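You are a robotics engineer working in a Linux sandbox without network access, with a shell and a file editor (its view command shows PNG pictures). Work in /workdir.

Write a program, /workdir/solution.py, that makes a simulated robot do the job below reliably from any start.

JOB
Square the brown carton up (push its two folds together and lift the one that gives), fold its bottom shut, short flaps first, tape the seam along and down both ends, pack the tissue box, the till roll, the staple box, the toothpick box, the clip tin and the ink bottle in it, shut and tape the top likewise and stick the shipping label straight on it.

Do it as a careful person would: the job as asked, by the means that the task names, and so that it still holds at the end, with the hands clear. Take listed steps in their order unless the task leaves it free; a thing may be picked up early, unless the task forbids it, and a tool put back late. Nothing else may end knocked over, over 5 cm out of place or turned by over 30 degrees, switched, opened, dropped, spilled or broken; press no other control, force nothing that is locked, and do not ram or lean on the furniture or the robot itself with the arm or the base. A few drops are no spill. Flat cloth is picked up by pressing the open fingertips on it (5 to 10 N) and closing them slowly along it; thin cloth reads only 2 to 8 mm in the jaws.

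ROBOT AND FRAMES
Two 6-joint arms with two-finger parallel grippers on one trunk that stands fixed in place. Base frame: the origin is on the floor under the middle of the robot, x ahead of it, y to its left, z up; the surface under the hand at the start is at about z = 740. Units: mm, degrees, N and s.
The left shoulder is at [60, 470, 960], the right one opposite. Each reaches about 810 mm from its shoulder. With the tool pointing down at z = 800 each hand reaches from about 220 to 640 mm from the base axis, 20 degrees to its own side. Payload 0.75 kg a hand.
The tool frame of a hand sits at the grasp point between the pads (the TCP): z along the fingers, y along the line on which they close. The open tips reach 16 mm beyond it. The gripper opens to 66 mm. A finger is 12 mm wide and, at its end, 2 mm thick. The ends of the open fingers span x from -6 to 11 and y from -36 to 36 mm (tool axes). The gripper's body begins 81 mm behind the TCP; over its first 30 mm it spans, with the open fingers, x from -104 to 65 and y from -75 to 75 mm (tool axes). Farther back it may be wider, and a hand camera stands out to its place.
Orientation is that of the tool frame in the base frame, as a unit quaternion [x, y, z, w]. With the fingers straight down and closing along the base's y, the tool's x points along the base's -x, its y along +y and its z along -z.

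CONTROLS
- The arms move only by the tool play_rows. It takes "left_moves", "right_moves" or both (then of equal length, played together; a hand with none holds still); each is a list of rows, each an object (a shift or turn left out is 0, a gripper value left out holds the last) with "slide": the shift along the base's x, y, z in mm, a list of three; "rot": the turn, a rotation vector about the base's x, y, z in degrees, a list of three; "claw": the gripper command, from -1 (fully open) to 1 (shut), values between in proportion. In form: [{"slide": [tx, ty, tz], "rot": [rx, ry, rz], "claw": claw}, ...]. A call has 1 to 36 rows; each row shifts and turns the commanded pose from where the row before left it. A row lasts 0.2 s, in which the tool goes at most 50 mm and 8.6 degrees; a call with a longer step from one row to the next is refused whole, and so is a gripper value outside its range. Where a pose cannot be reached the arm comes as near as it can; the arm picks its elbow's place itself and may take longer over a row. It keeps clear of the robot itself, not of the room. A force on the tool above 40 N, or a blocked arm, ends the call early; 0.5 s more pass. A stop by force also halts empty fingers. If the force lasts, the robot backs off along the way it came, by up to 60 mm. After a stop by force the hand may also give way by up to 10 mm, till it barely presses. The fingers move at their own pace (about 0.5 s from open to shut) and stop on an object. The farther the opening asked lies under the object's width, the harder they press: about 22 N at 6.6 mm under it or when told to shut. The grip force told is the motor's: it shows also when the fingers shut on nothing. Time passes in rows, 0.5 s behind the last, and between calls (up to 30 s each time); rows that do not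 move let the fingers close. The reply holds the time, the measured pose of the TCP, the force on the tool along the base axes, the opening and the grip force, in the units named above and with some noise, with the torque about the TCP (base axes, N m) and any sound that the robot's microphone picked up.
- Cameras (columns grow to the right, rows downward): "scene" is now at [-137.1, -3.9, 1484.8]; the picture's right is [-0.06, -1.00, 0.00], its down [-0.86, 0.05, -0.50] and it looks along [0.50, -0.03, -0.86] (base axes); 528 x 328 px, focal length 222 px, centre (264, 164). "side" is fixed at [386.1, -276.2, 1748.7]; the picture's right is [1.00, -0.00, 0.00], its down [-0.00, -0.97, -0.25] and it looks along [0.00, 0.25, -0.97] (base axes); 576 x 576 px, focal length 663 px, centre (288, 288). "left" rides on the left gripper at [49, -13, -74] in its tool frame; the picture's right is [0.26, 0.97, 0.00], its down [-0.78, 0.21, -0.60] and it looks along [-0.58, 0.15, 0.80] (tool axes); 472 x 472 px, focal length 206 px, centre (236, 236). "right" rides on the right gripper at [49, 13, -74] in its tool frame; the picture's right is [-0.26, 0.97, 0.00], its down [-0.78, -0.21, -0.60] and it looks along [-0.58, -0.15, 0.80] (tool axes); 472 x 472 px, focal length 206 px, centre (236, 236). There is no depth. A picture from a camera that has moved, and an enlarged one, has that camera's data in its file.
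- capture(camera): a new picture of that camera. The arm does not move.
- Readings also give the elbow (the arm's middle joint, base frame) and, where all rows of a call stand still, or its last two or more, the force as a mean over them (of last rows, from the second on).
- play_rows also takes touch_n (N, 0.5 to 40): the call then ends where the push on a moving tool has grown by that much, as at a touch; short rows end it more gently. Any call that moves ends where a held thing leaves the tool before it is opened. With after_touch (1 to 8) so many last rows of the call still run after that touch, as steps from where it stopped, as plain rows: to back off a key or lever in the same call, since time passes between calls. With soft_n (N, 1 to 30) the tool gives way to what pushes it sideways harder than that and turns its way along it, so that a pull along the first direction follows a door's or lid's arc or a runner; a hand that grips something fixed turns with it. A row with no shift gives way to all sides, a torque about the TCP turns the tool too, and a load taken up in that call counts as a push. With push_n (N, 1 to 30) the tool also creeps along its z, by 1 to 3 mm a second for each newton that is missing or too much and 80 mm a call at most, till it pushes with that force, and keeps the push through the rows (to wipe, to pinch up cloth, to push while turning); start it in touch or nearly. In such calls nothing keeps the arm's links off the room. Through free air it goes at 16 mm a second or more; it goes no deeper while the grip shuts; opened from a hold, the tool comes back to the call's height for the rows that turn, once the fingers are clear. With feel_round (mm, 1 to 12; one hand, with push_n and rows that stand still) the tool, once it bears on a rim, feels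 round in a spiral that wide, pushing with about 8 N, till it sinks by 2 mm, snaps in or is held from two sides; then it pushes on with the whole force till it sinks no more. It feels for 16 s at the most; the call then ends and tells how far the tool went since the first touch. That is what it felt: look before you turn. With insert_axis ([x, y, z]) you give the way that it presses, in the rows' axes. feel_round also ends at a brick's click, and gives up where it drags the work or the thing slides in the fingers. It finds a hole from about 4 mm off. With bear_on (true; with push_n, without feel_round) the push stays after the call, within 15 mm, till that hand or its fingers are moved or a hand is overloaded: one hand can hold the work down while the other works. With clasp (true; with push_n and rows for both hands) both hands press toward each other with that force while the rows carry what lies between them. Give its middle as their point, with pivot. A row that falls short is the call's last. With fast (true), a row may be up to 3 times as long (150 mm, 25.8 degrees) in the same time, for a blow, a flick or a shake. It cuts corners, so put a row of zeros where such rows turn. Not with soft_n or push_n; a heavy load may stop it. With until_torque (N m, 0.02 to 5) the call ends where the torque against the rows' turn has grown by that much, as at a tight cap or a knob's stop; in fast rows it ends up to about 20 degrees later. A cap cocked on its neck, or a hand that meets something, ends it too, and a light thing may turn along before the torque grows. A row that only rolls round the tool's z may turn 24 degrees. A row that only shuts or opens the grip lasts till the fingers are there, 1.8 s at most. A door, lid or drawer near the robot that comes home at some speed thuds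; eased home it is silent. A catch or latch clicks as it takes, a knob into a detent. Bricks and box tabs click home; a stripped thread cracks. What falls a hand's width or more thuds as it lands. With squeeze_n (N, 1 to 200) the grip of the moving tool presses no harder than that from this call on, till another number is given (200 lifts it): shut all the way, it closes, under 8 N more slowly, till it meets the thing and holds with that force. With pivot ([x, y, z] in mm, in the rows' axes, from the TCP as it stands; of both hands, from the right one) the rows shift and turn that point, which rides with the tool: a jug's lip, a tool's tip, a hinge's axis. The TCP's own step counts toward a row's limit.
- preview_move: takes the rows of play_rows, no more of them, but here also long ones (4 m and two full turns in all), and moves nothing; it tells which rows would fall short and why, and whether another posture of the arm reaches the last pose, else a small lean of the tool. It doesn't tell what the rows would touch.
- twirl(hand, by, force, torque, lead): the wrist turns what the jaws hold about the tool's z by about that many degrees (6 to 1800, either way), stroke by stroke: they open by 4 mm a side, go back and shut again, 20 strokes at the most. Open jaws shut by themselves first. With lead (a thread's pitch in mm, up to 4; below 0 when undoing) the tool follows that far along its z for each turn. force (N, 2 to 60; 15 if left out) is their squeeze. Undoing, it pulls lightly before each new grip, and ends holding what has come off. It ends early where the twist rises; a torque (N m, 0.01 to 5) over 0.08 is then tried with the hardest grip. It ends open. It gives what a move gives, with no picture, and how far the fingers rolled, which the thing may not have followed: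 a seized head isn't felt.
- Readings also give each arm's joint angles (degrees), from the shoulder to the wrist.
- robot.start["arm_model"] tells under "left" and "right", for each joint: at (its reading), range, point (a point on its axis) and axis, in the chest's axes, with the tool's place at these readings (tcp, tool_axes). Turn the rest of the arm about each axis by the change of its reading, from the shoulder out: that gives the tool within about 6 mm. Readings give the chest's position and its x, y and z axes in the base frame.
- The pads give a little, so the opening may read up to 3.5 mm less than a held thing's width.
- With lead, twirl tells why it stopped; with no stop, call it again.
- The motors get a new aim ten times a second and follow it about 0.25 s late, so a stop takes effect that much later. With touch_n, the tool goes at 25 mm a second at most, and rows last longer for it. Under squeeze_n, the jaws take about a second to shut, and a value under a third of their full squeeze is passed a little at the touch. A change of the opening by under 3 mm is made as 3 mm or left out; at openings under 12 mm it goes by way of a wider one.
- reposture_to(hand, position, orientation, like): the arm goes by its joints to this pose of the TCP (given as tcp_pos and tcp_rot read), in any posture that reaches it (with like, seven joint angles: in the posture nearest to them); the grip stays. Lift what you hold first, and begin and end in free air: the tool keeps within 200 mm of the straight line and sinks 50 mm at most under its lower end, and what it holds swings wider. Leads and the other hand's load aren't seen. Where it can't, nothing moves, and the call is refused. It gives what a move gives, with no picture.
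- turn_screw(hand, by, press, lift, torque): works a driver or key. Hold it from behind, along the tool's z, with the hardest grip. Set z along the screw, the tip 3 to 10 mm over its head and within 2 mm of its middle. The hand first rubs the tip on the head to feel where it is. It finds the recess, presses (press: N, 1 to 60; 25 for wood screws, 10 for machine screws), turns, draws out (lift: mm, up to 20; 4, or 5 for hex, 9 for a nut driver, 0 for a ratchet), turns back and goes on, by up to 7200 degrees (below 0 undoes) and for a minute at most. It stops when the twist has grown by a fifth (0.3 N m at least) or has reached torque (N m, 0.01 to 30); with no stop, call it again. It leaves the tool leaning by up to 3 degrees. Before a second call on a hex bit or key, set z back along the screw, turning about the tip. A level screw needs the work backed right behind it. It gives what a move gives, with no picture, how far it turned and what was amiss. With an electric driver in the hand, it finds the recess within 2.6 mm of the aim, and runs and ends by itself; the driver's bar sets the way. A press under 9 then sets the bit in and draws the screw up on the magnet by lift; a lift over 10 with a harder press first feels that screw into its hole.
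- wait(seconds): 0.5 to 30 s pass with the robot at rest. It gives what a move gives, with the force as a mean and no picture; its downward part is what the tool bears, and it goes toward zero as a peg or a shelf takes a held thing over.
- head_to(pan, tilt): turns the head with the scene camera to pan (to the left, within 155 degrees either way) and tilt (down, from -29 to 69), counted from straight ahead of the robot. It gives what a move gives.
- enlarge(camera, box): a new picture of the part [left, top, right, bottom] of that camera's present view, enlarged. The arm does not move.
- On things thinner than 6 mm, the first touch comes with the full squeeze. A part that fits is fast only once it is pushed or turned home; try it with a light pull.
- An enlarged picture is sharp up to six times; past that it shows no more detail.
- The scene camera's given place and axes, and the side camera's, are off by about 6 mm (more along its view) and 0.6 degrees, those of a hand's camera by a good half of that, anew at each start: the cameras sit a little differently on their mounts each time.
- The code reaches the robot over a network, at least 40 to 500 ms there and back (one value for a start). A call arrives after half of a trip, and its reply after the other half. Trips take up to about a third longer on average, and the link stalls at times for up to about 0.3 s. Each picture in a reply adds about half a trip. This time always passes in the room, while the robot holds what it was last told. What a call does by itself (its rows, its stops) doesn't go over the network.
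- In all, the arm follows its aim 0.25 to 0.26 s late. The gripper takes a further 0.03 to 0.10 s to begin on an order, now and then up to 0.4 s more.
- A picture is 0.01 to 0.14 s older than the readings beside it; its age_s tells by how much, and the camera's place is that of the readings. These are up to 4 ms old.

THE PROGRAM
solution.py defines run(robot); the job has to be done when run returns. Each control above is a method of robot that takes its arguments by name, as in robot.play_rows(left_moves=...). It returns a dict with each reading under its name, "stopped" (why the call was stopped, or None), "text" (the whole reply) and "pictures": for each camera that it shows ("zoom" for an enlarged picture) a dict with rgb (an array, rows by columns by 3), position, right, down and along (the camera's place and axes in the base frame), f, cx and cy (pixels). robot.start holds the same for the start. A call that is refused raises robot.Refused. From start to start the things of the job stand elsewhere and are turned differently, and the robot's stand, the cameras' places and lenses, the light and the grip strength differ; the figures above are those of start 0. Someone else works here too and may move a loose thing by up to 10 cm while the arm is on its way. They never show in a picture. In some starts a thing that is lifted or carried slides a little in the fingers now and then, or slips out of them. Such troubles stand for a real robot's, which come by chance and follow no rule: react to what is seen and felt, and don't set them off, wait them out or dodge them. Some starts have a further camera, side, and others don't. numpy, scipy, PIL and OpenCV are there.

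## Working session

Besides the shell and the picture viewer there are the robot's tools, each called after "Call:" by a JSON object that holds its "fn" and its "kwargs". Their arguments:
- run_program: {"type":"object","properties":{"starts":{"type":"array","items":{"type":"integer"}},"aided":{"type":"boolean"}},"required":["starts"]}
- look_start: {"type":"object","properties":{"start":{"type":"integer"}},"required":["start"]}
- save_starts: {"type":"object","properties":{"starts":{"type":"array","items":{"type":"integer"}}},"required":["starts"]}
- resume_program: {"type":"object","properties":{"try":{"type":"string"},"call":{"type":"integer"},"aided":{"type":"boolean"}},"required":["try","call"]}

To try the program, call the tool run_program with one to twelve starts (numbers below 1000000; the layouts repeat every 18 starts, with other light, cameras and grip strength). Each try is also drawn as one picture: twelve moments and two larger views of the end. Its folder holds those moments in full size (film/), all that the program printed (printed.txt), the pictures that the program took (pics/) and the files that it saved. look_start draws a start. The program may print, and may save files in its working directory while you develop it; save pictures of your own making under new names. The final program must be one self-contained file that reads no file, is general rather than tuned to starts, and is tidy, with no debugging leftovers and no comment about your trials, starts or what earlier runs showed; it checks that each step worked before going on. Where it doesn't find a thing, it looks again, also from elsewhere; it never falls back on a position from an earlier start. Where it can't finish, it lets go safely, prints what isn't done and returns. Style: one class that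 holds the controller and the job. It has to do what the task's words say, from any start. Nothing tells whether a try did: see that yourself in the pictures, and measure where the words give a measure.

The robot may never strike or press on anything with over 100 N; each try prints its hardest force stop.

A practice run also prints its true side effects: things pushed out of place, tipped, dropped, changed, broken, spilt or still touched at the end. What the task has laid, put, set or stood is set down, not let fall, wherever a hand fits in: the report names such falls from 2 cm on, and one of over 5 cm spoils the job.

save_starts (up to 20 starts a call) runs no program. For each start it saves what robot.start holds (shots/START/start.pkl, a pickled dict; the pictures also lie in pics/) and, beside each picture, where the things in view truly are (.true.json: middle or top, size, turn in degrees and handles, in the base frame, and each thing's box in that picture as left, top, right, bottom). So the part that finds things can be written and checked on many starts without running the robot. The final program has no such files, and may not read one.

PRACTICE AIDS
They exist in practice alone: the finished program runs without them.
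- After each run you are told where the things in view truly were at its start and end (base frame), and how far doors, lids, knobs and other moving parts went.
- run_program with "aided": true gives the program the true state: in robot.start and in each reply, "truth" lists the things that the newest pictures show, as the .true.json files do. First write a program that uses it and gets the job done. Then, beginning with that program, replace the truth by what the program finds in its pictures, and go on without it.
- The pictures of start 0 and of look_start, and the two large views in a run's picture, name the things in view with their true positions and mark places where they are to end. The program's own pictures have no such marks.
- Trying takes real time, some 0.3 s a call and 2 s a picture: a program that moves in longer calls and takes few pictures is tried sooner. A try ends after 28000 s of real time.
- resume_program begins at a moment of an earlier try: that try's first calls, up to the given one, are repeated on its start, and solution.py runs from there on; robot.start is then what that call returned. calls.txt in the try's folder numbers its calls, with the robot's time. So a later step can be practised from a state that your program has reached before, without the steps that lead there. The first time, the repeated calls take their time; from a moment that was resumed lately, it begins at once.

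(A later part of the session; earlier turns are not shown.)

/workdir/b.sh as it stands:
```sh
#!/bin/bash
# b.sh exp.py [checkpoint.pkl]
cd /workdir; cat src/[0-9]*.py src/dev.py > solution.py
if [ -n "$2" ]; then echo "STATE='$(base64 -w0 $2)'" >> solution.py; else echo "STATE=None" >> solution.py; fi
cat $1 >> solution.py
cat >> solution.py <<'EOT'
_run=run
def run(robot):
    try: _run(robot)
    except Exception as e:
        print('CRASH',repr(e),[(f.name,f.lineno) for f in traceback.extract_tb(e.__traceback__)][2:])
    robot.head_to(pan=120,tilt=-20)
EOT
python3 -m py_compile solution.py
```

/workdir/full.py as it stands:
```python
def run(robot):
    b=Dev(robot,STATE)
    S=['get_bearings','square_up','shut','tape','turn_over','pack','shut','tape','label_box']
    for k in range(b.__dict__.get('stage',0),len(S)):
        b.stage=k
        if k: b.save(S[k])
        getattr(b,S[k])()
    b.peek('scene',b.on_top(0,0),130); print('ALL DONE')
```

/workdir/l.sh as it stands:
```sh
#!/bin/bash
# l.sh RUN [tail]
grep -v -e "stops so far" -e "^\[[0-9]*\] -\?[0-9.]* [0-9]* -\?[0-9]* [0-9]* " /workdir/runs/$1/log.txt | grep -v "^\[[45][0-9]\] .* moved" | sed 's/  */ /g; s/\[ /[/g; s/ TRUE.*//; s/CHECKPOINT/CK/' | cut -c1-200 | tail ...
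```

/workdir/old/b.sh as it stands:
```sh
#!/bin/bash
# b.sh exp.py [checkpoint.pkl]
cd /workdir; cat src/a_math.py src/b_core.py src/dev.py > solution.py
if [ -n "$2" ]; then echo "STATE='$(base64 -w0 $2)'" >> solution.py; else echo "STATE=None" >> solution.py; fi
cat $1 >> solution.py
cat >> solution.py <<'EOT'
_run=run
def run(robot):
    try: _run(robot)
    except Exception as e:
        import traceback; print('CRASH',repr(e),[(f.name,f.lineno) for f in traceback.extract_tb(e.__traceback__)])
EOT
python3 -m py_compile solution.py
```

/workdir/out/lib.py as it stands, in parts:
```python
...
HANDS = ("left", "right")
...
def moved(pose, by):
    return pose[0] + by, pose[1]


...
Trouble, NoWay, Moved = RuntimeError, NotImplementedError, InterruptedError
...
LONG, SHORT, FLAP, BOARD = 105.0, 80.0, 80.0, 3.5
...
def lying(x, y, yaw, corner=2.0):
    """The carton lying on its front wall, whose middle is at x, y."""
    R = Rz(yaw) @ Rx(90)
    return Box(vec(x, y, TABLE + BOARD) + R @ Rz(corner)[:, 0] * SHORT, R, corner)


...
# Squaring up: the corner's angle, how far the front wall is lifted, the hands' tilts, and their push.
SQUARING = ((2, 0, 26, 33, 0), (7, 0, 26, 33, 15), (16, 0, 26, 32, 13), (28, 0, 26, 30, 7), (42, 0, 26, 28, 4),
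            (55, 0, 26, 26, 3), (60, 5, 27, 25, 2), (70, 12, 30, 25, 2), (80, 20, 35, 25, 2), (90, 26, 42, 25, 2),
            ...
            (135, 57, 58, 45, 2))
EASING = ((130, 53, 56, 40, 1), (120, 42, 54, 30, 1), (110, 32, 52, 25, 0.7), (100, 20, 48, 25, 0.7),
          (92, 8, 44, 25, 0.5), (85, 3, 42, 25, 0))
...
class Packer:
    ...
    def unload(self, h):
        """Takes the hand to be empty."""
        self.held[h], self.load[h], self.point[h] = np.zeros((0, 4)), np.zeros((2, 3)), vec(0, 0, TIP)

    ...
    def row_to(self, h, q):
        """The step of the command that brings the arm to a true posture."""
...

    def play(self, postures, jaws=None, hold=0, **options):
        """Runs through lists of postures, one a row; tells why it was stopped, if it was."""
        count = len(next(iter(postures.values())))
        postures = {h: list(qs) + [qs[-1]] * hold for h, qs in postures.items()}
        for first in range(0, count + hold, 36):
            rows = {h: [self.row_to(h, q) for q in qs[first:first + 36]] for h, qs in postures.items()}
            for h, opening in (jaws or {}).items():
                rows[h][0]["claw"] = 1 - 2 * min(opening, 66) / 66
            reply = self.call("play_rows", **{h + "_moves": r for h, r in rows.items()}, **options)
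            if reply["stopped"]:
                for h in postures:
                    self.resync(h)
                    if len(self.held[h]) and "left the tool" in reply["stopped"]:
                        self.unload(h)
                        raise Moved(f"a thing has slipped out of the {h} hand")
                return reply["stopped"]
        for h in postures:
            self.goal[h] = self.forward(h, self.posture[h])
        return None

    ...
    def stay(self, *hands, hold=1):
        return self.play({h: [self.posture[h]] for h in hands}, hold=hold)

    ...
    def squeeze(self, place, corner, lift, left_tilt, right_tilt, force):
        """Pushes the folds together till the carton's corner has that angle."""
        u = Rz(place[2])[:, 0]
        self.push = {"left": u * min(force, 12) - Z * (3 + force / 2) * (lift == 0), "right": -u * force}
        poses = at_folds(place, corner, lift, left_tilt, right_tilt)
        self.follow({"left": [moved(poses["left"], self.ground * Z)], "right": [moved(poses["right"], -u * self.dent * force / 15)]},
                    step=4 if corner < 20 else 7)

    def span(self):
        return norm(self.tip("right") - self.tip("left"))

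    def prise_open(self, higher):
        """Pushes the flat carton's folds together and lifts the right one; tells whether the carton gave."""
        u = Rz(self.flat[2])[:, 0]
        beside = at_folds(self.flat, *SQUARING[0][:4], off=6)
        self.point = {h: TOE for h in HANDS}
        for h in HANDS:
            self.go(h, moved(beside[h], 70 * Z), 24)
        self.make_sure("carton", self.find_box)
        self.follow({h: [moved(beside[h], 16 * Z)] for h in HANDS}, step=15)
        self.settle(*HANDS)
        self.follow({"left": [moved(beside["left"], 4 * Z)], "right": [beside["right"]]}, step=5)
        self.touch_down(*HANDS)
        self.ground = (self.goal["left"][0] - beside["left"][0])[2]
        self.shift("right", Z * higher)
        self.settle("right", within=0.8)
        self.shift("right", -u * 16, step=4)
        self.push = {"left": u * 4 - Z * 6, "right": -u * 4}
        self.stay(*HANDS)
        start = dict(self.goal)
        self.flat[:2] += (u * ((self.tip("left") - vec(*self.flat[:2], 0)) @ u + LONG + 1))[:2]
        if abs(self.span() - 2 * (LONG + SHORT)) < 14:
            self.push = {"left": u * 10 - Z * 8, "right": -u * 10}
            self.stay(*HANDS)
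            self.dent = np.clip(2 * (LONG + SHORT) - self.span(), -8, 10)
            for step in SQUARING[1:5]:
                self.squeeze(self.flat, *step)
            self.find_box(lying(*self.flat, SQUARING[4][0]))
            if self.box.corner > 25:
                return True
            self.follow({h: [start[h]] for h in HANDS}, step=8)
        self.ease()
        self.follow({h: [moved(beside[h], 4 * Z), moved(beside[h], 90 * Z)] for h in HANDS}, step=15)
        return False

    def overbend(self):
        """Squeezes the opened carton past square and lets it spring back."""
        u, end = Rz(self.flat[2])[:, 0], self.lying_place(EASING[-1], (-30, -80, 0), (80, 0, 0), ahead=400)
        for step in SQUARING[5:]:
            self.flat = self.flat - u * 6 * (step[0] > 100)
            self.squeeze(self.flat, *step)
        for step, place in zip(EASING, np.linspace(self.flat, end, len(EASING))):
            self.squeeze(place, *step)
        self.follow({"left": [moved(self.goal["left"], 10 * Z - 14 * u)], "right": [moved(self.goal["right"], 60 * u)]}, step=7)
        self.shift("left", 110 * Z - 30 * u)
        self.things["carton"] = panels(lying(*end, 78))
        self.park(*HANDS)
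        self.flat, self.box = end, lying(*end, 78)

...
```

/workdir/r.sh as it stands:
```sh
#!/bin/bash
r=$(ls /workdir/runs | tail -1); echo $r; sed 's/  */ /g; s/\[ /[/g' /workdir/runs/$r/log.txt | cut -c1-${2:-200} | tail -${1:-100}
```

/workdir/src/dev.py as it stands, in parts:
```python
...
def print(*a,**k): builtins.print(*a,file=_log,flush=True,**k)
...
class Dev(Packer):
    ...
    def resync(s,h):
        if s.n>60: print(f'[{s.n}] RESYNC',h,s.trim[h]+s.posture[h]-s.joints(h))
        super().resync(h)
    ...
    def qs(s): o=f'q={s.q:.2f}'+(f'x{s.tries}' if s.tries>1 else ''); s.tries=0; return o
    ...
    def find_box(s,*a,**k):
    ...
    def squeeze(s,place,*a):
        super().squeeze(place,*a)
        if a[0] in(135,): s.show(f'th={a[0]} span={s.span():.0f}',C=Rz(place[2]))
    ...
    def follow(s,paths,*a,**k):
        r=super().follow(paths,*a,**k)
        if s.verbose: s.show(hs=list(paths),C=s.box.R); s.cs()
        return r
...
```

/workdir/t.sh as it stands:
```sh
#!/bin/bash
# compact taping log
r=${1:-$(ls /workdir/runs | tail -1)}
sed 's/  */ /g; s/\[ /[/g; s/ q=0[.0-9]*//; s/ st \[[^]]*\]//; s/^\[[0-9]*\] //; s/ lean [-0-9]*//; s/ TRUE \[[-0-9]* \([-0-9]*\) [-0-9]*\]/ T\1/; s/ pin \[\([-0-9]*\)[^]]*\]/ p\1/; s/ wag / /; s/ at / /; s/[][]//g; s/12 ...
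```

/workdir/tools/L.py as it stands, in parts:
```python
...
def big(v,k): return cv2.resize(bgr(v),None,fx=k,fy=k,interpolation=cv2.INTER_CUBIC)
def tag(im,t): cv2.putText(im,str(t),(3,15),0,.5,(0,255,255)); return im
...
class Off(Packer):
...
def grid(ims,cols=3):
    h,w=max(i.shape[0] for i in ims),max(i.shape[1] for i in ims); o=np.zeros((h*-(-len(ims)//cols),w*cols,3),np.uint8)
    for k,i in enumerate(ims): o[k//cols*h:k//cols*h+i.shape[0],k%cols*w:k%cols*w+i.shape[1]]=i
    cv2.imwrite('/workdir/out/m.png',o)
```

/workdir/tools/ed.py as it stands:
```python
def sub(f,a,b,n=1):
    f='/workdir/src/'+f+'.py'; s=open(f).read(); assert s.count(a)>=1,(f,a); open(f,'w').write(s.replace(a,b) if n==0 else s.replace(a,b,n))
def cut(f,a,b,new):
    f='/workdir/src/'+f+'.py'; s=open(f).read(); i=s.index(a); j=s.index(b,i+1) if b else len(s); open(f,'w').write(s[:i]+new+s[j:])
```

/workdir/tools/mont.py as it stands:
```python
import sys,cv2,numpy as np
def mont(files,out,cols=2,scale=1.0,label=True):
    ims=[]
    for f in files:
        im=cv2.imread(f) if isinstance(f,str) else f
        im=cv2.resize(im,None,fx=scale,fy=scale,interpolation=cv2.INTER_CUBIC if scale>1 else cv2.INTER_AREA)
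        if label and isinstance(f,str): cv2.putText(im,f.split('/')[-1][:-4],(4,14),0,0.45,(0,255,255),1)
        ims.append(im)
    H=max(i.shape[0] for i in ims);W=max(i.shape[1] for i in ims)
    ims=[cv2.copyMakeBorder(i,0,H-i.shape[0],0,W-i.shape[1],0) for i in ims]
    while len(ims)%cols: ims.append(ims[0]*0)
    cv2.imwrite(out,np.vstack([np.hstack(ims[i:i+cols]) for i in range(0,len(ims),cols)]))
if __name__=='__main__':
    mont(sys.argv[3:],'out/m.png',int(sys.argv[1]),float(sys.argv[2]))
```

Call:
{"fn": "resume_program", "kwargs": {"try": "132_start75", "call": 197, "aided": true}}

```text
start 75: the program ran to its end; ended at 355 s after 69 calls; force stops 0; side effects: none; picture: runs/134_start75/film.png
truly, at the start (base frame, mm): brown carton middle [462.0, -32.0, 742.0], turned -90.0 degrees; tissue box middle [451.0, 301.0, 768.0], turned -5.0 degrees; brown carton inside top [417.0, -31.0, 823.0], turned -90.0 degrees; till roll middle [438.0, 145.0, 776.0], turned -95.0 degrees; staple box middle [354.0, 308.0, 761.0], turned -5.0 degrees; toothpick box middle [341.0, 153.0, 763.0], turned -5.0 degrees; clip tin middle [348.0, 231.0, 762.0], turned -95.0 degrees; ink bottle middle [444.0, 223.0, 779.0], turned -95.0 degrees; shipping label middle [559.0, 213.0, 823.0], turned -95.0 degrees; goods board middle [479.0, 220.0, 744.0], turned -95.0 degrees; label feeder middle [585.0, 211.0, 785.0], turned -95.0 degrees; brown carton front bottom flap middle [370.0, -31.0, 742.0], turned to 0.0 degrees (shut 90.0, open 0.0); brown carton left bottom flap middle [374.0, -6.0, 748.0], turned to 0.0 degrees (shut 90.0, open 0.0); brown carton back bottom flap middle [370.0, -191.0, 751.0], turned to 0.0 degrees (shut 90.0, open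 0.0); brown carton left wall middle [462.0, -6.0, 748.0], turned to 2.0 degrees (shut 90.0, open 0.0); brown carton back wall middle [462.0, -191.0, 751.0], turned to 178.0 degrees (shut 90.0, open 0.0)
truly, at the end (base frame, mm): brown carton middle [401.0, 6.0, 742.0], turned -95.0 degrees; tissue box middle [451.0, 301.0, 768.0], turned -5.0 degrees; brown carton inside top [357.0, 10.0, 823.0], turned -95.0 degrees; till roll middle [446.0, 146.0, 776.0], turned -102.0 degrees; staple box middle [355.0, 309.0, 761.0], turned -5.0 degrees; toothpick box middle [342.0, 154.0, 763.0], turned -4.0 degrees; clip tin middle [348.0, 232.0, 762.0], turned -95.0 degrees; ink bottle middle [445.0, 224.0, 779.0], turned -95.0 degrees; shipping label middle [559.0, 214.0, 823.0], turned -95.0 degrees; brown carton left wall middle [403.0, 31.0, 748.0], turned to 2.0 degrees (shut 90.0, open 0.0); brown carton left bottom flap middle [316.0, 39.0, 748.0], turned to 0.3 degrees (shut 90.0, open 0.0); brown carton front bottom flap middle [310.0, 14.0, 742.0], turned to 0.1 degrees (shut 90.0, open 0.0); brown carton right wall middle [386.0, -178.0, 745.0], turned to 2.0 degrees (shut 90.0, open 0.0); brown carton left top flap middle [490.0, 24.0, 748.0], turned to 0.0 degrees (shut 90.0, open 0.0); brown carton back wall middle [388.0, -153.0, 751.0], turned to 178.0 degrees (shut 90.0, open 0.0); tape gun board middle [501.0, -386.0, 744.0], turned -89.0 degrees
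truly, parts that move: brown carton front bottom flap turns from 90 (shut) to 0 (open) degrees: 0 at the start, 0 to 0.2 on the way, 0.1 at the end; brown carton left bottom flap turns from 90 (shut) to 0 (open) degrees: 0 at the start, 0 to 0.3 on the way, 0.3 at the end; brown carton back bottom flap turns from 90 (shut) to 0 (open) degrees: 0 at the start, 0 to 0 on the way, 0 at the end; brown carton left wall turns from 90 (shut) to 0 (open) degrees: 2 at the start, 2 to 7.8 on the way, 2 at the end; brown carton back wall turns from 90 (shut) to 0 (open) degrees: 178 at the start, 172.2 to 178 on the way, 178 at the end; brown carton right wall turns from 90 (shut) to 0 (open) degrees: 2 at the start, 2 to 7.8 on the way, 2 at the end; brown carton right bottom flap turns from 90 (shut) to 0 (open) degrees: -0 at the start, -0 to 0.1 on the way, 0.1 at the end; brown carton left top flap turns from 90 (shut) to 0 (open) degrees: 0 at the start, 0 to 0 on the way, 0 at the end
```

```bash
cd /workdir && ./r.sh 40 220; r=$(ls runs | tail -1); python3 tools/mont.py 4 0.6 $(ls runs/$r/pics/*zoom.png | sed -n '3,9p')
```

```text
134_start75
L[-105 -17 5] R[255.5 -16.9 8.7] span 360.1 fl [10 0 -7] fr [-5 -3 1] [(178.0, 751.0)]
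L[-105 -17 5] R[255.1 -15.9 9.4] span 359.8 fl [14 1 -13] fr [-12 -3 -2] [(177.7, 752.0)]
L[-105 -17 5] R[255.2 -14.1 13.5] span 359.9 fl [14 0 -13] fr [-12 -4 0] [(176.3, 756.0)]
L[-105 -17 5] R[254.8 -14.6 15. ] span 359.6 fl [14 1 -13] fr [-11 -5 -1] [(175.8, 757.0)]
L[-105 -17 5] R[254.7 -14.1 17.4] span 359.6 fl [14 1 -13] fr [-11 -5 0] [(174.8, 760.0)]
L[-105 -17 5] R[254.6 -13.2 20.6] span 359.6 fl [14 1 -13] fr [-11 -5 1] [(173.7, 763.0)]
L[-105 -17 5] R[254.3 -12.1 24.8] span 359.5 fl [14 1 -13] fr [-11 -6 -1] [(172.2, 767.0)]
[228] box L [400 -95 -90 7 0 0 0 0] q=0.63x2 off [3 10 0 5] err [-2 -4 -1 0 0 0 0 0] dz -1
prise 0 False ground 1.2 dent 10
[231] box L [400 -96 -90 2 0 0 0 0] q=0.68x4 off [3 4 1 -5] err [-3 -3 -1 0 0 0 0 0] dz 0
L[-101 -24 12] R[246.5 -22.3 9.1] span 347.7 fl [7 0 -4] fr [-2 -3 2] [(178.0, 751.0)]
L[-93 -29 13] R[245.9 -21.3 9.4] span 339.1 fl [7 -1 -8] fr [-8 -4 -1] [(178.0, 751.0)]
L[-90 -32 13] R[245.5 -23.4 9.7] span 335.6 fl [5 -1 -5] fr [-8 -4 -2] [(178.0, 751.0)]
L[-90 -32 13] R[245.4 -23.5 13. ] span 335.4 fl [5 -1 -4] fr [-7 -4 2] [(178.0, 753.0)]
L[-90 -32 13] R[245.1 -22.8 15.6] span 335.1 fl [5 -1 -4] fr [-7 -5 2] [(178.0, 755.0)]
L[-90 -32 13] R[245.3 -22.2 18.9] span 335.4 fl [4 -1 -4] fr [-7 -5 2] [(178.0, 758.0)]
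L[-90 -32 13] R[245.2 -21.2 23.3] span 335.1 fl [6 0 -6] fr [-7 -5 2] [(178.0, 761.0)]
[263] box L [395 -78 -94 4 0 0 0 0] q=0.62x2 off [-5 18 -5 2] err [-1 -5 0 2 0 0 0 0] dz -4
prise 1 False ground 9.0 dent 10
```

View /workdir/out/m.png

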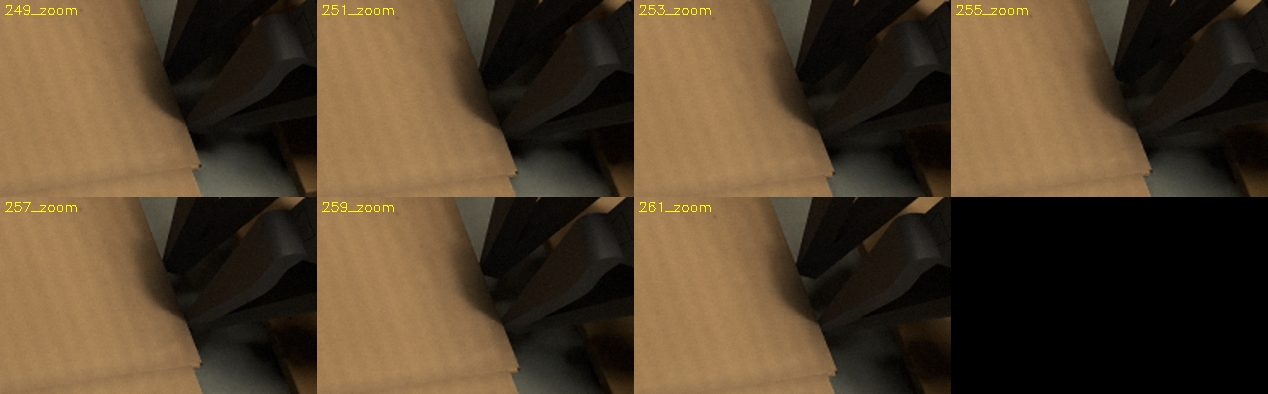

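```bash
cd /workdir && python3 - <<'EOF'
exec(open('/workdir/tools/ed.py').read())
sub('5_square','''        if abs(self.span() - 2 * (LONG + SHORT)) < 14:
''','''        if -8 < 2 * (LONG + SHORT) - self.span() < 18:
''')
sub('5_square','''            self.dent = np.clip(2 * (LONG + SHORT) - self.span(), -8, 10)
            for step in SQUARING[1:5]:
                self.squeeze(self.flat, *step)
            self.find_box(lying(*self.flat, SQUARING[4][0]))
''','''            self.dent = np.clip(2 * (LONG + SHORT) - self.span(), -8, 14)
            for step in PRISING:
                self.squeeze(self.flat, *step)
            self.find_box(lying(*self.flat, PRISING[-1][0]))
''')
sub('5_square','SQUARING[0]','PRISING[0]',0)
sub('5_square','SQUARING[5:]','SQUARING')
sub('5_square','''        self.follow({"left": [moved(poses["left"], self.ground * Z)], "right": [moved(poses["right"], -u * self.dent * force / 15)]},
                    step=4 if corner < 20 else 7)
''','''        shifts = {"left": self.ground * Z, "right": -u * self.dent * force / 15}
        self.follow({h: [moved(poses[h], shifts[h])] for h in HANDS}, step=np.clip(corner / 4, 2, 7))
''')
cut('2_shapes','SQUARING = (','EASING = ','''PRISING = ((2, 0, 26, 33, 15), (7, 0, 26, 33, 15), (16, 0, 26, 32, 13), (28, 0, 26, 30, 7), (42, 0, 26, 28, 4))
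SQUARING = ((55, 0, 26, 26, 3), (60, 5, 27, 25, 2), (70, 12, 30, 25, 2), (80, 20, 35, 25, 2), (90, 26, 42, 25, 2),
            (100, 30, 48, 25, 2), (110, 34, 52, 26, 2), (120, 42, 54, 30, 2), (130, 53, 56, 40, 2),
            (135, 57, 58, 45, 2))
''')
EOF
grep -n "SQUARING" src/*.py tools/*.py | cut -c1-100; ./l.sh 132_start74 200 | sed -n 8,34p; ./t.sh 132_start74 | head -30
```

```text
src/2_shapes.py:184:SQUARING = ((55, 0, 26, 26, 3), (60, 5, 27, 25, 2), (70, 12, 30, 25, 2), (80, 20
src/5_square.py:118:        for step in SQUARING:
[122] box L [402 -247 -90 77 0 0 0 0] q=0.71x4 off [4 -3 0 -1] err [1 6 1 0 0 0 0 0] dz -0
[124] RESYNC right [-1. -2.1 -0. -1.5 -0.1 -1. ]
 [128] STOP stopped in row 1 (right hand): the held thing left the tool; the commanded pose is now the measured one
[128] RESYNC right [0.8 -0.6 -0.3 1.1 0.4 -0.9]
[130] release | r e=[1 1 4] r=1 f=[0 -1 -3] op=2
CK 135 shut t=231
[143] release | r e=[2 -4 -3] r=1 f=[0 1 1] op=3
[148] box U [389 -204 -70 83 -1 0 0 22] q=0.68 off [9 -4 5 -7] err [2 5 1 0 0 0 -1 1] dz -1
[156] release | r e=[-2 -1 -1] r=0 f=[1 0 -4] op=3
[161] box U [373 -199 -72 86 -2 23 0 22] q=0.68 off [-7 1 3 -4] err [3 5 1 0 0 0 0 0] dz -1
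[163] RESYNC left [1. -0.6 0.8 -2.7 -1.2 3.9]
[165] box U [374 -199 -72 86 -2 23 1 22] q=0.67 off [0 0 0 -4] err [3 5 1 0 0 1 0 1] dz -1
[172] box U [371 -189 -72 88 -1 107 -2 90] q=0.69 off [-3 10 0 1] err [2 5 1 0 0 3 0 0] dz -1
[185] box U [370 -197 -80 89 63 88 20 89] q=0.59x6 off [0 -8 -7 1] err [6 3 0 0 1 1 1 1] dz -5
[187] box U [357 -198 -84 89 60 89 36 85] q=0.62x6 off [-13 -1 -4 0] err [2 5 1 0 -1 2 0 -4] dz -2
[189] box U [355 -199 -84 89 59 89 62 82] q=0.60x6 off [-2 -1 -1 0] err [2 5 1 0 -2 1 0 -6] dz -1
[189] release | l e=[2 -1 -1] r=1 f=[3 7 2] op=4
[196] RESYNC left [-2. 0.2 -0.4 0.3 0.5 -2.1]
[199] box U [356 -197 -86 90 44 89 44 87] q=0.73x16 off [2 1 -2 1] err [2 4 1 0 1 2 0 1] dz -1
CK 199 tape t=345
[204] RESYNC left [-0.7 2.5 -4.4 1.2 1.9 -2.2]
[218] grip right 21.7 33.1
 [219] STOP stopped in row 6 (right hand): the held thing left the tool; the commanded pose is now the measured one
[219] RESYNC right [3.9 -4.1 -36.5 2.8 30.6 3.7]
[229] grip right 21.7 33.0
[232] grasp at [339 229 -21] lean -1 a=0 pin [2 0 6] wag [1 0] q=0.47
[234] grasp at [324 231 -13] lean 4 a=-2 pin [6 1 5] wag [-2 -4] q=0.56
views 21 flat 441.4 -149.1 -101.8
CHECKPOINT 66 square_up t=97
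RESYNC right -0.1 1. 0.6 -1.5 -2.2 1.5
 75 TEXT left hand out of reach, approached as far as the arm can: row 2 (row 2: the arm would meet the robot's body; sh
box L 376 -208 -90 39 0 0 0 0x2 off 3 24 0 37 err 4 6 1 2 0 0 0 0 dz -5
prise 0.5 True ground 2.9 dent 10
th=135 span=147 | l e=1 -3 4 r=1 f=7 1 -2 op=24 | r e=-1 -4 0 r=0 f=7 -8 16 op=24
box L 402 -247 -90 77 0 0 0 0x4 off 4 -3 0 -1 err 1 6 1 0 0 0 0 0 dz -0
RESYNC right -1. -2.1 -0. -1.5 -0.1 -1. 
 128 STOP stopped in row 1 (right hand): the held thing left the tool; the commanded pose is now the measured one
RESYNC right 0.8 -0.6 -0.3 1.1 0.4 -0.9
release | r e=1 1 4 r=1 f=0 -1 -3 op=2
CHECKPOINT 135 shut t=231
release | r e=2 -4 -3 r=1 f=0 1 1 op=3
box U 389 -204 -70 83 -1 0 0 22 off 9 -4 5 -7 err 2 5 1 0 0 0 -1 1 dz -1
release | r e=-2 -1 -1 r=0 f=1 0 -4 op=3
box U 373 -199 -72 86 -2 23 0 22 off -7 1 3 -4 err 3 5 1 0 0 0 0 0 dz -1
RESYNC left 1. -0.6 0.8 -2.7 -1.2 3.9
box U 374 -199 -72 86 -2 23 1 22 off 0 0 0 -4 err 3 5 1 0 0 1 0 1 dz -1
box U 371 -189 -72 88 -1 107 -2 90 off -3 10 0 1 err 2 5 1 0 0 3 0 0 dz -1
box U 370 -197 -80 89 63 88 20 89x6 off 0 -8 -7 1 err 6 3 0 0 1 1 1 1 dz -5
box U 357 -198 -84 89 60 89 36 85x6 off -13 -1 -4 0 err 2 5 1 0 -1 2 0 -4 dz -2
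box U 355 -199 -84 89 59 89 62 82x6 off -2 -1 -1 0 err 2 5 1 0 -2 1 0 -6 dz -1
release | l e=2 -1 -1 r=1 f=3 7 2 op=4
RESYNC left -2. 0.2 -0.4 0.3 0.5 -2.1
box U 356 -197 -86 90 44 89 44 87x16 off 2 1 -2 1 err 2 4 1 0 1 2 0 1 dz -1
CHECKPOINT 199 tape t=345
RESYNC left -0.7 2.5 -4.4 1.2 1.9 -2.2
grip right 21.7 33.1
 219 STOP stopped in row 6 (right hand): the held thing left the tool; the commanded pose is now the measured one
```

```bash
cd /workdir && ./t.sh 132_start74 | sed -n 31,62p | cut -c1-170; python3 - <<'EOF'
exec(open('/workdir/tools/L.py').read())
ims=[]
for f in sorted(glob.glob('/workdir/runs/132_start74/v_02[12389]*.pkl')):
    n=int(f.split('v_')[1][:4])
    if n in range(212,240) or n in (287,289): s=Off(f); ims.append(tag(big(s.view,.7),f.split('v_')[1]))
grid(ims,4)
EOF
```

```text
RESYNC right 3.9 -4.1 -36.5 2.8 30.6 3.7
grip right 21.7 33.0
grasp 339 229 -21 a=0 p2 1 0 T235
grasp 324 231 -13 a=-2 p6 -2 -4 T244
grasp 309 237 -14 a=-6 p-1 0 -6 T246
grasp 325 247 -18 a=-12 p-9 0 -1 T249
grasp 338 254 -18 a=-17 p-14 0 3 T251
grasp 329 249 -16 a=-22 p-9 -1 0 T250
grasp 379 73 -87 a=-21 p-10 -1 0 T72
grasp 136 12 78 a=-22 p-13 -1 0 T10
grasp -141 6 73 a=-22 p-16 -1 -1 T5
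grasp -135 9 -44 a=-20 p-17 -1 1 T6
-128 0 -41 6 0 0 -131 -1 -39 a=-21 p-15 0 0 T-2 
-W 0 -41 6 1.65 0 -120 2 -41 a=-21 p-15 -1 -2 T0 
-W 0 -41 6 3 0 -111 5 -37 a=-21 p-13 -1 -4 T6 
-W 0 -41 6 3.9 0 -106 18 -44 a=-18 p-16 -1 -5 T17 rip
-W 3 -30 6 3.9 0 -105 8 -27 a=-17 p-15 0 -6 T9 rip
-W 3 -18 7 3.9 0 -106 -1 -21 a=-18 p-14 1 -7 T0 
-W 3 -7 8 3.9 0 -100 6 -9 a=-19 p-15 0 -7 T5 rip
-126 0 -5 10 0 0 -131 -1 -6 a=-16 p-16 0 -1 T-3 
-128 8 68 26 0 0 -129 1 70 a=-17 p-17 0 -1 T1 
-90 8 68 18 0 0 -85 10 67 a=-16 p-17 -1 0 T9 
-90 4 40 12 0 0 -90 3 40 a=-16 p-19 -1 -1 T3 
-90 0 17 8 0 0 -91 1 20 a=-16 p-17 -1 -1 T0 
-90 0 12 8 0 3.85 -95 0 3 a=-16 p-17 0 -1 T-1 
-90 0 12 8 0 7 -99 -4 -4 a=-15 p-17 -1 -1 T-5 
-90 0 12 8 0 9.1 -98 2 -10 a=-13 p-17 0 -2 T1 
ABORT InterruptedError('the roller has slipped off the carton')
RESYNC left -5.9 -1.3 8. 5. -6.7 -5.4
tape gun 418 -544 2 0x3 moved 12 err 3 8 1 z 748 tilt 0
box U 339 -226 -102 88 50 91 53 90x2 off -17 -29 -15 -2 err 2 5 1 0 -2 3 0 90 dz -1
grip right 21.7 33.2
```

View /workdir/out/m.png

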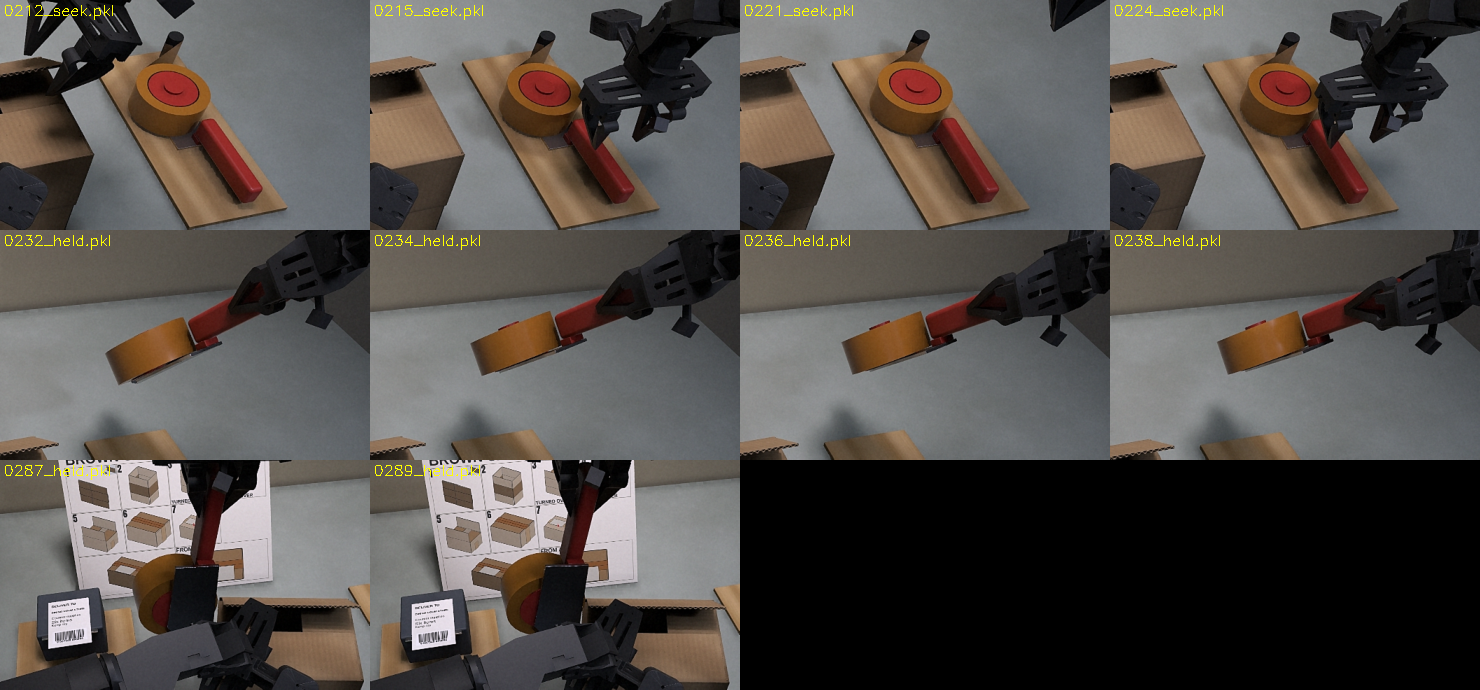

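```bash
cd /workdir && python3 - <<'EOF'
exec(open('/workdir/tools/L.py').read())
for r,lo,hi in (('132_start74',120,140),('132_start74',212,236),('132_start73',335,352)):
  for f in sorted(glob.glob(f'/workdir/runs/{r}/v_*.pkl')):
    n=int(f.split('v_')[1][:4])
    if lo<=n<=hi: s=Off(f); print(r,n,s.last['left_tcp_pos'],s.last['left_wrist_force'],s.aim['left'][0],s.push['left'])
EOF
```

```text
132_start74 122 [331.8, 537.9, 1065.5] [7.7, 0.1, 3.2] [ 324.   539.6 1070.1] [ 0. -0.  0.]
132_start74 126 [331.8, 538.1, 1065.4] [7.2, 0.9, 3.0] [ 324.   539.6 1070.1] [ 0. -0.  0.]
132_start74 135 [331.8, 538.2, 1065.4] [3.2, 0.6, 1.0] [ 324.   539.6 1070.1] [ 0. -0.  0.]
132_start74 139 [331.8, 538.2, 1065.4] [2.3, 1.9, 1.1] [ 324.   539.6 1070.1] [ 0. -0.  0.]
132_start74 212 [274.6, -174.2, 945.9] [-0.9, 6.6, 13.4] [ 268.  -166.8  927.8] [ -0.  -0. -13.]
132_start74 215 [274.6, -174.2, 945.9] [-1.3, 6.4, 13.0] [ 268.  -166.8  927.8] [ -0.  -0. -13.]
132_start74 221 [274.9, -174.4, 948.1] [-0.6, 3.7, 1.8] [ 268.  -166.8  927.8] [ -0.  -0. -13.]
132_start74 224 [275.3, -174.3, 948.1] [-1.2, 2.9, 1.8] [ 268.  -166.8  927.8] [ -0.  -0. -13.]
132_start74 232 [275.3, -174.3, 948.3] [-0.7, 2.6, 1.4] [ 268.  -166.8  927.8] [ -0.  -0. -13.]
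132_start74 234 [275.3, -174.3, 948.3] [-0.1, 3.0, 1.7] [ 268.  -166.8  927.8] [ -0.  -0. -13.]
132_start74 236 [275.3, -174.3, 948.3] [-0.7, 3.4, 1.8] [ 268.  -166.8  927.8] [ -0.  -0. -13.]
132_start73 336 [319.3, 540.6, 1056.7] [3.2, 0.6, 0.5] [ 318.1  543.6 1064.8] [0. 0. 0.]
132_start73 339 [319.0, 540.7, 1056.6] [3.8, 0.6, 0.4] [ 318.1  543.6 1064.8] [0. 0. 0.]
132_start73 348 [319.0, 540.7, 1056.6] [2.2, 0.2, 1.4] [ 318.1  543.6 1064.8] [0. 0. 0.]
132_start73 350 [319.0, 540.7, 1056.6] [2.3, 0.4, 0.8] [ 318.1  543.6 1064.8] [0. 0. 0.]
132_start73 351 [319.0, 540.7, 1056.6] [2.3, 0.4, 0.8] [ 318.1  543.6 1064.8] [0. 0. 0.]
132_start73 352 [319.0, 540.7, 1056.6] [2.3, 0.4, 0.8] [ 318.1  543.6 1064.8] [0. 0. 0.]
```

```bash
cd /workdir && python3 - <<'EOF'
exec(open('/workdir/tools/ed.py').read())
sub('3_motion','''                for h in postures:
                    self.resync(h)
                    if len(self.held[h]) and "left the tool" in reply["stopped"]:
                        self.unload(h)
                        raise Moved(f"a thing has slipped out of the {h} hand")
                return reply["stopped"]
''','''                self.take_stop(postures, reply["stopped"])
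                return reply["stopped"]
''')
sub('3_motion','''    def play(self, postures''','''    def take_stop(self, moving, why):
        """A stop sets both arms' commands to where they stand; a hand that was holding still takes up its push again."""
        pushes = {h: push for h, push in self.push.items() if h not in moving and push.any()}
        for h in HANDS:
            self.resync(h)
        if pushes:
            self.push.update(pushes)
            self.stay(*pushes)
        for h in moving:
            if len(self.held[h]) and "left the tool" in why:
                self.unload(h)
                raise Moved(f"a thing has slipped out of the {h} hand")

    def play(self, postures''')
sub('3_motion','''        for first in range(0, count + hold, 36):
            rows = {h: [self.row_to(h, q) for q in qs[first:first + 36]] for h, qs in postures.items()}''','''        for start in range(0, count + hold, 36):
            rows = {h: [self.row_to(h, q) for q in qs[start:start + 36]] for h, qs in postures.items()}''')
EOF
cat > s.sh <<'EOF'
#!/bin/bash
# s.sh RUN : short summary of a batch
cd /workdir; for d in runs/$1_*; do echo "== ${d#*start}: $(grep -h -e "tape [0-9]" -e "^label" -e ABORT -e STOP -e CRASH -e "ALL DONE" -e "prise.*False" -e HEARD -e MOVED $d/log.txt | sed 's/stopped in row//; s/: the held thing left.*/ left/; s/tape 9\{21\}/T/; s/^ *//; s/ hand)/)/' | cut -c1-170 | tr '\n' ';')"; done
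EOF
chmod +x s.sh; ./b.sh full.py
```

```text
(no output)
```

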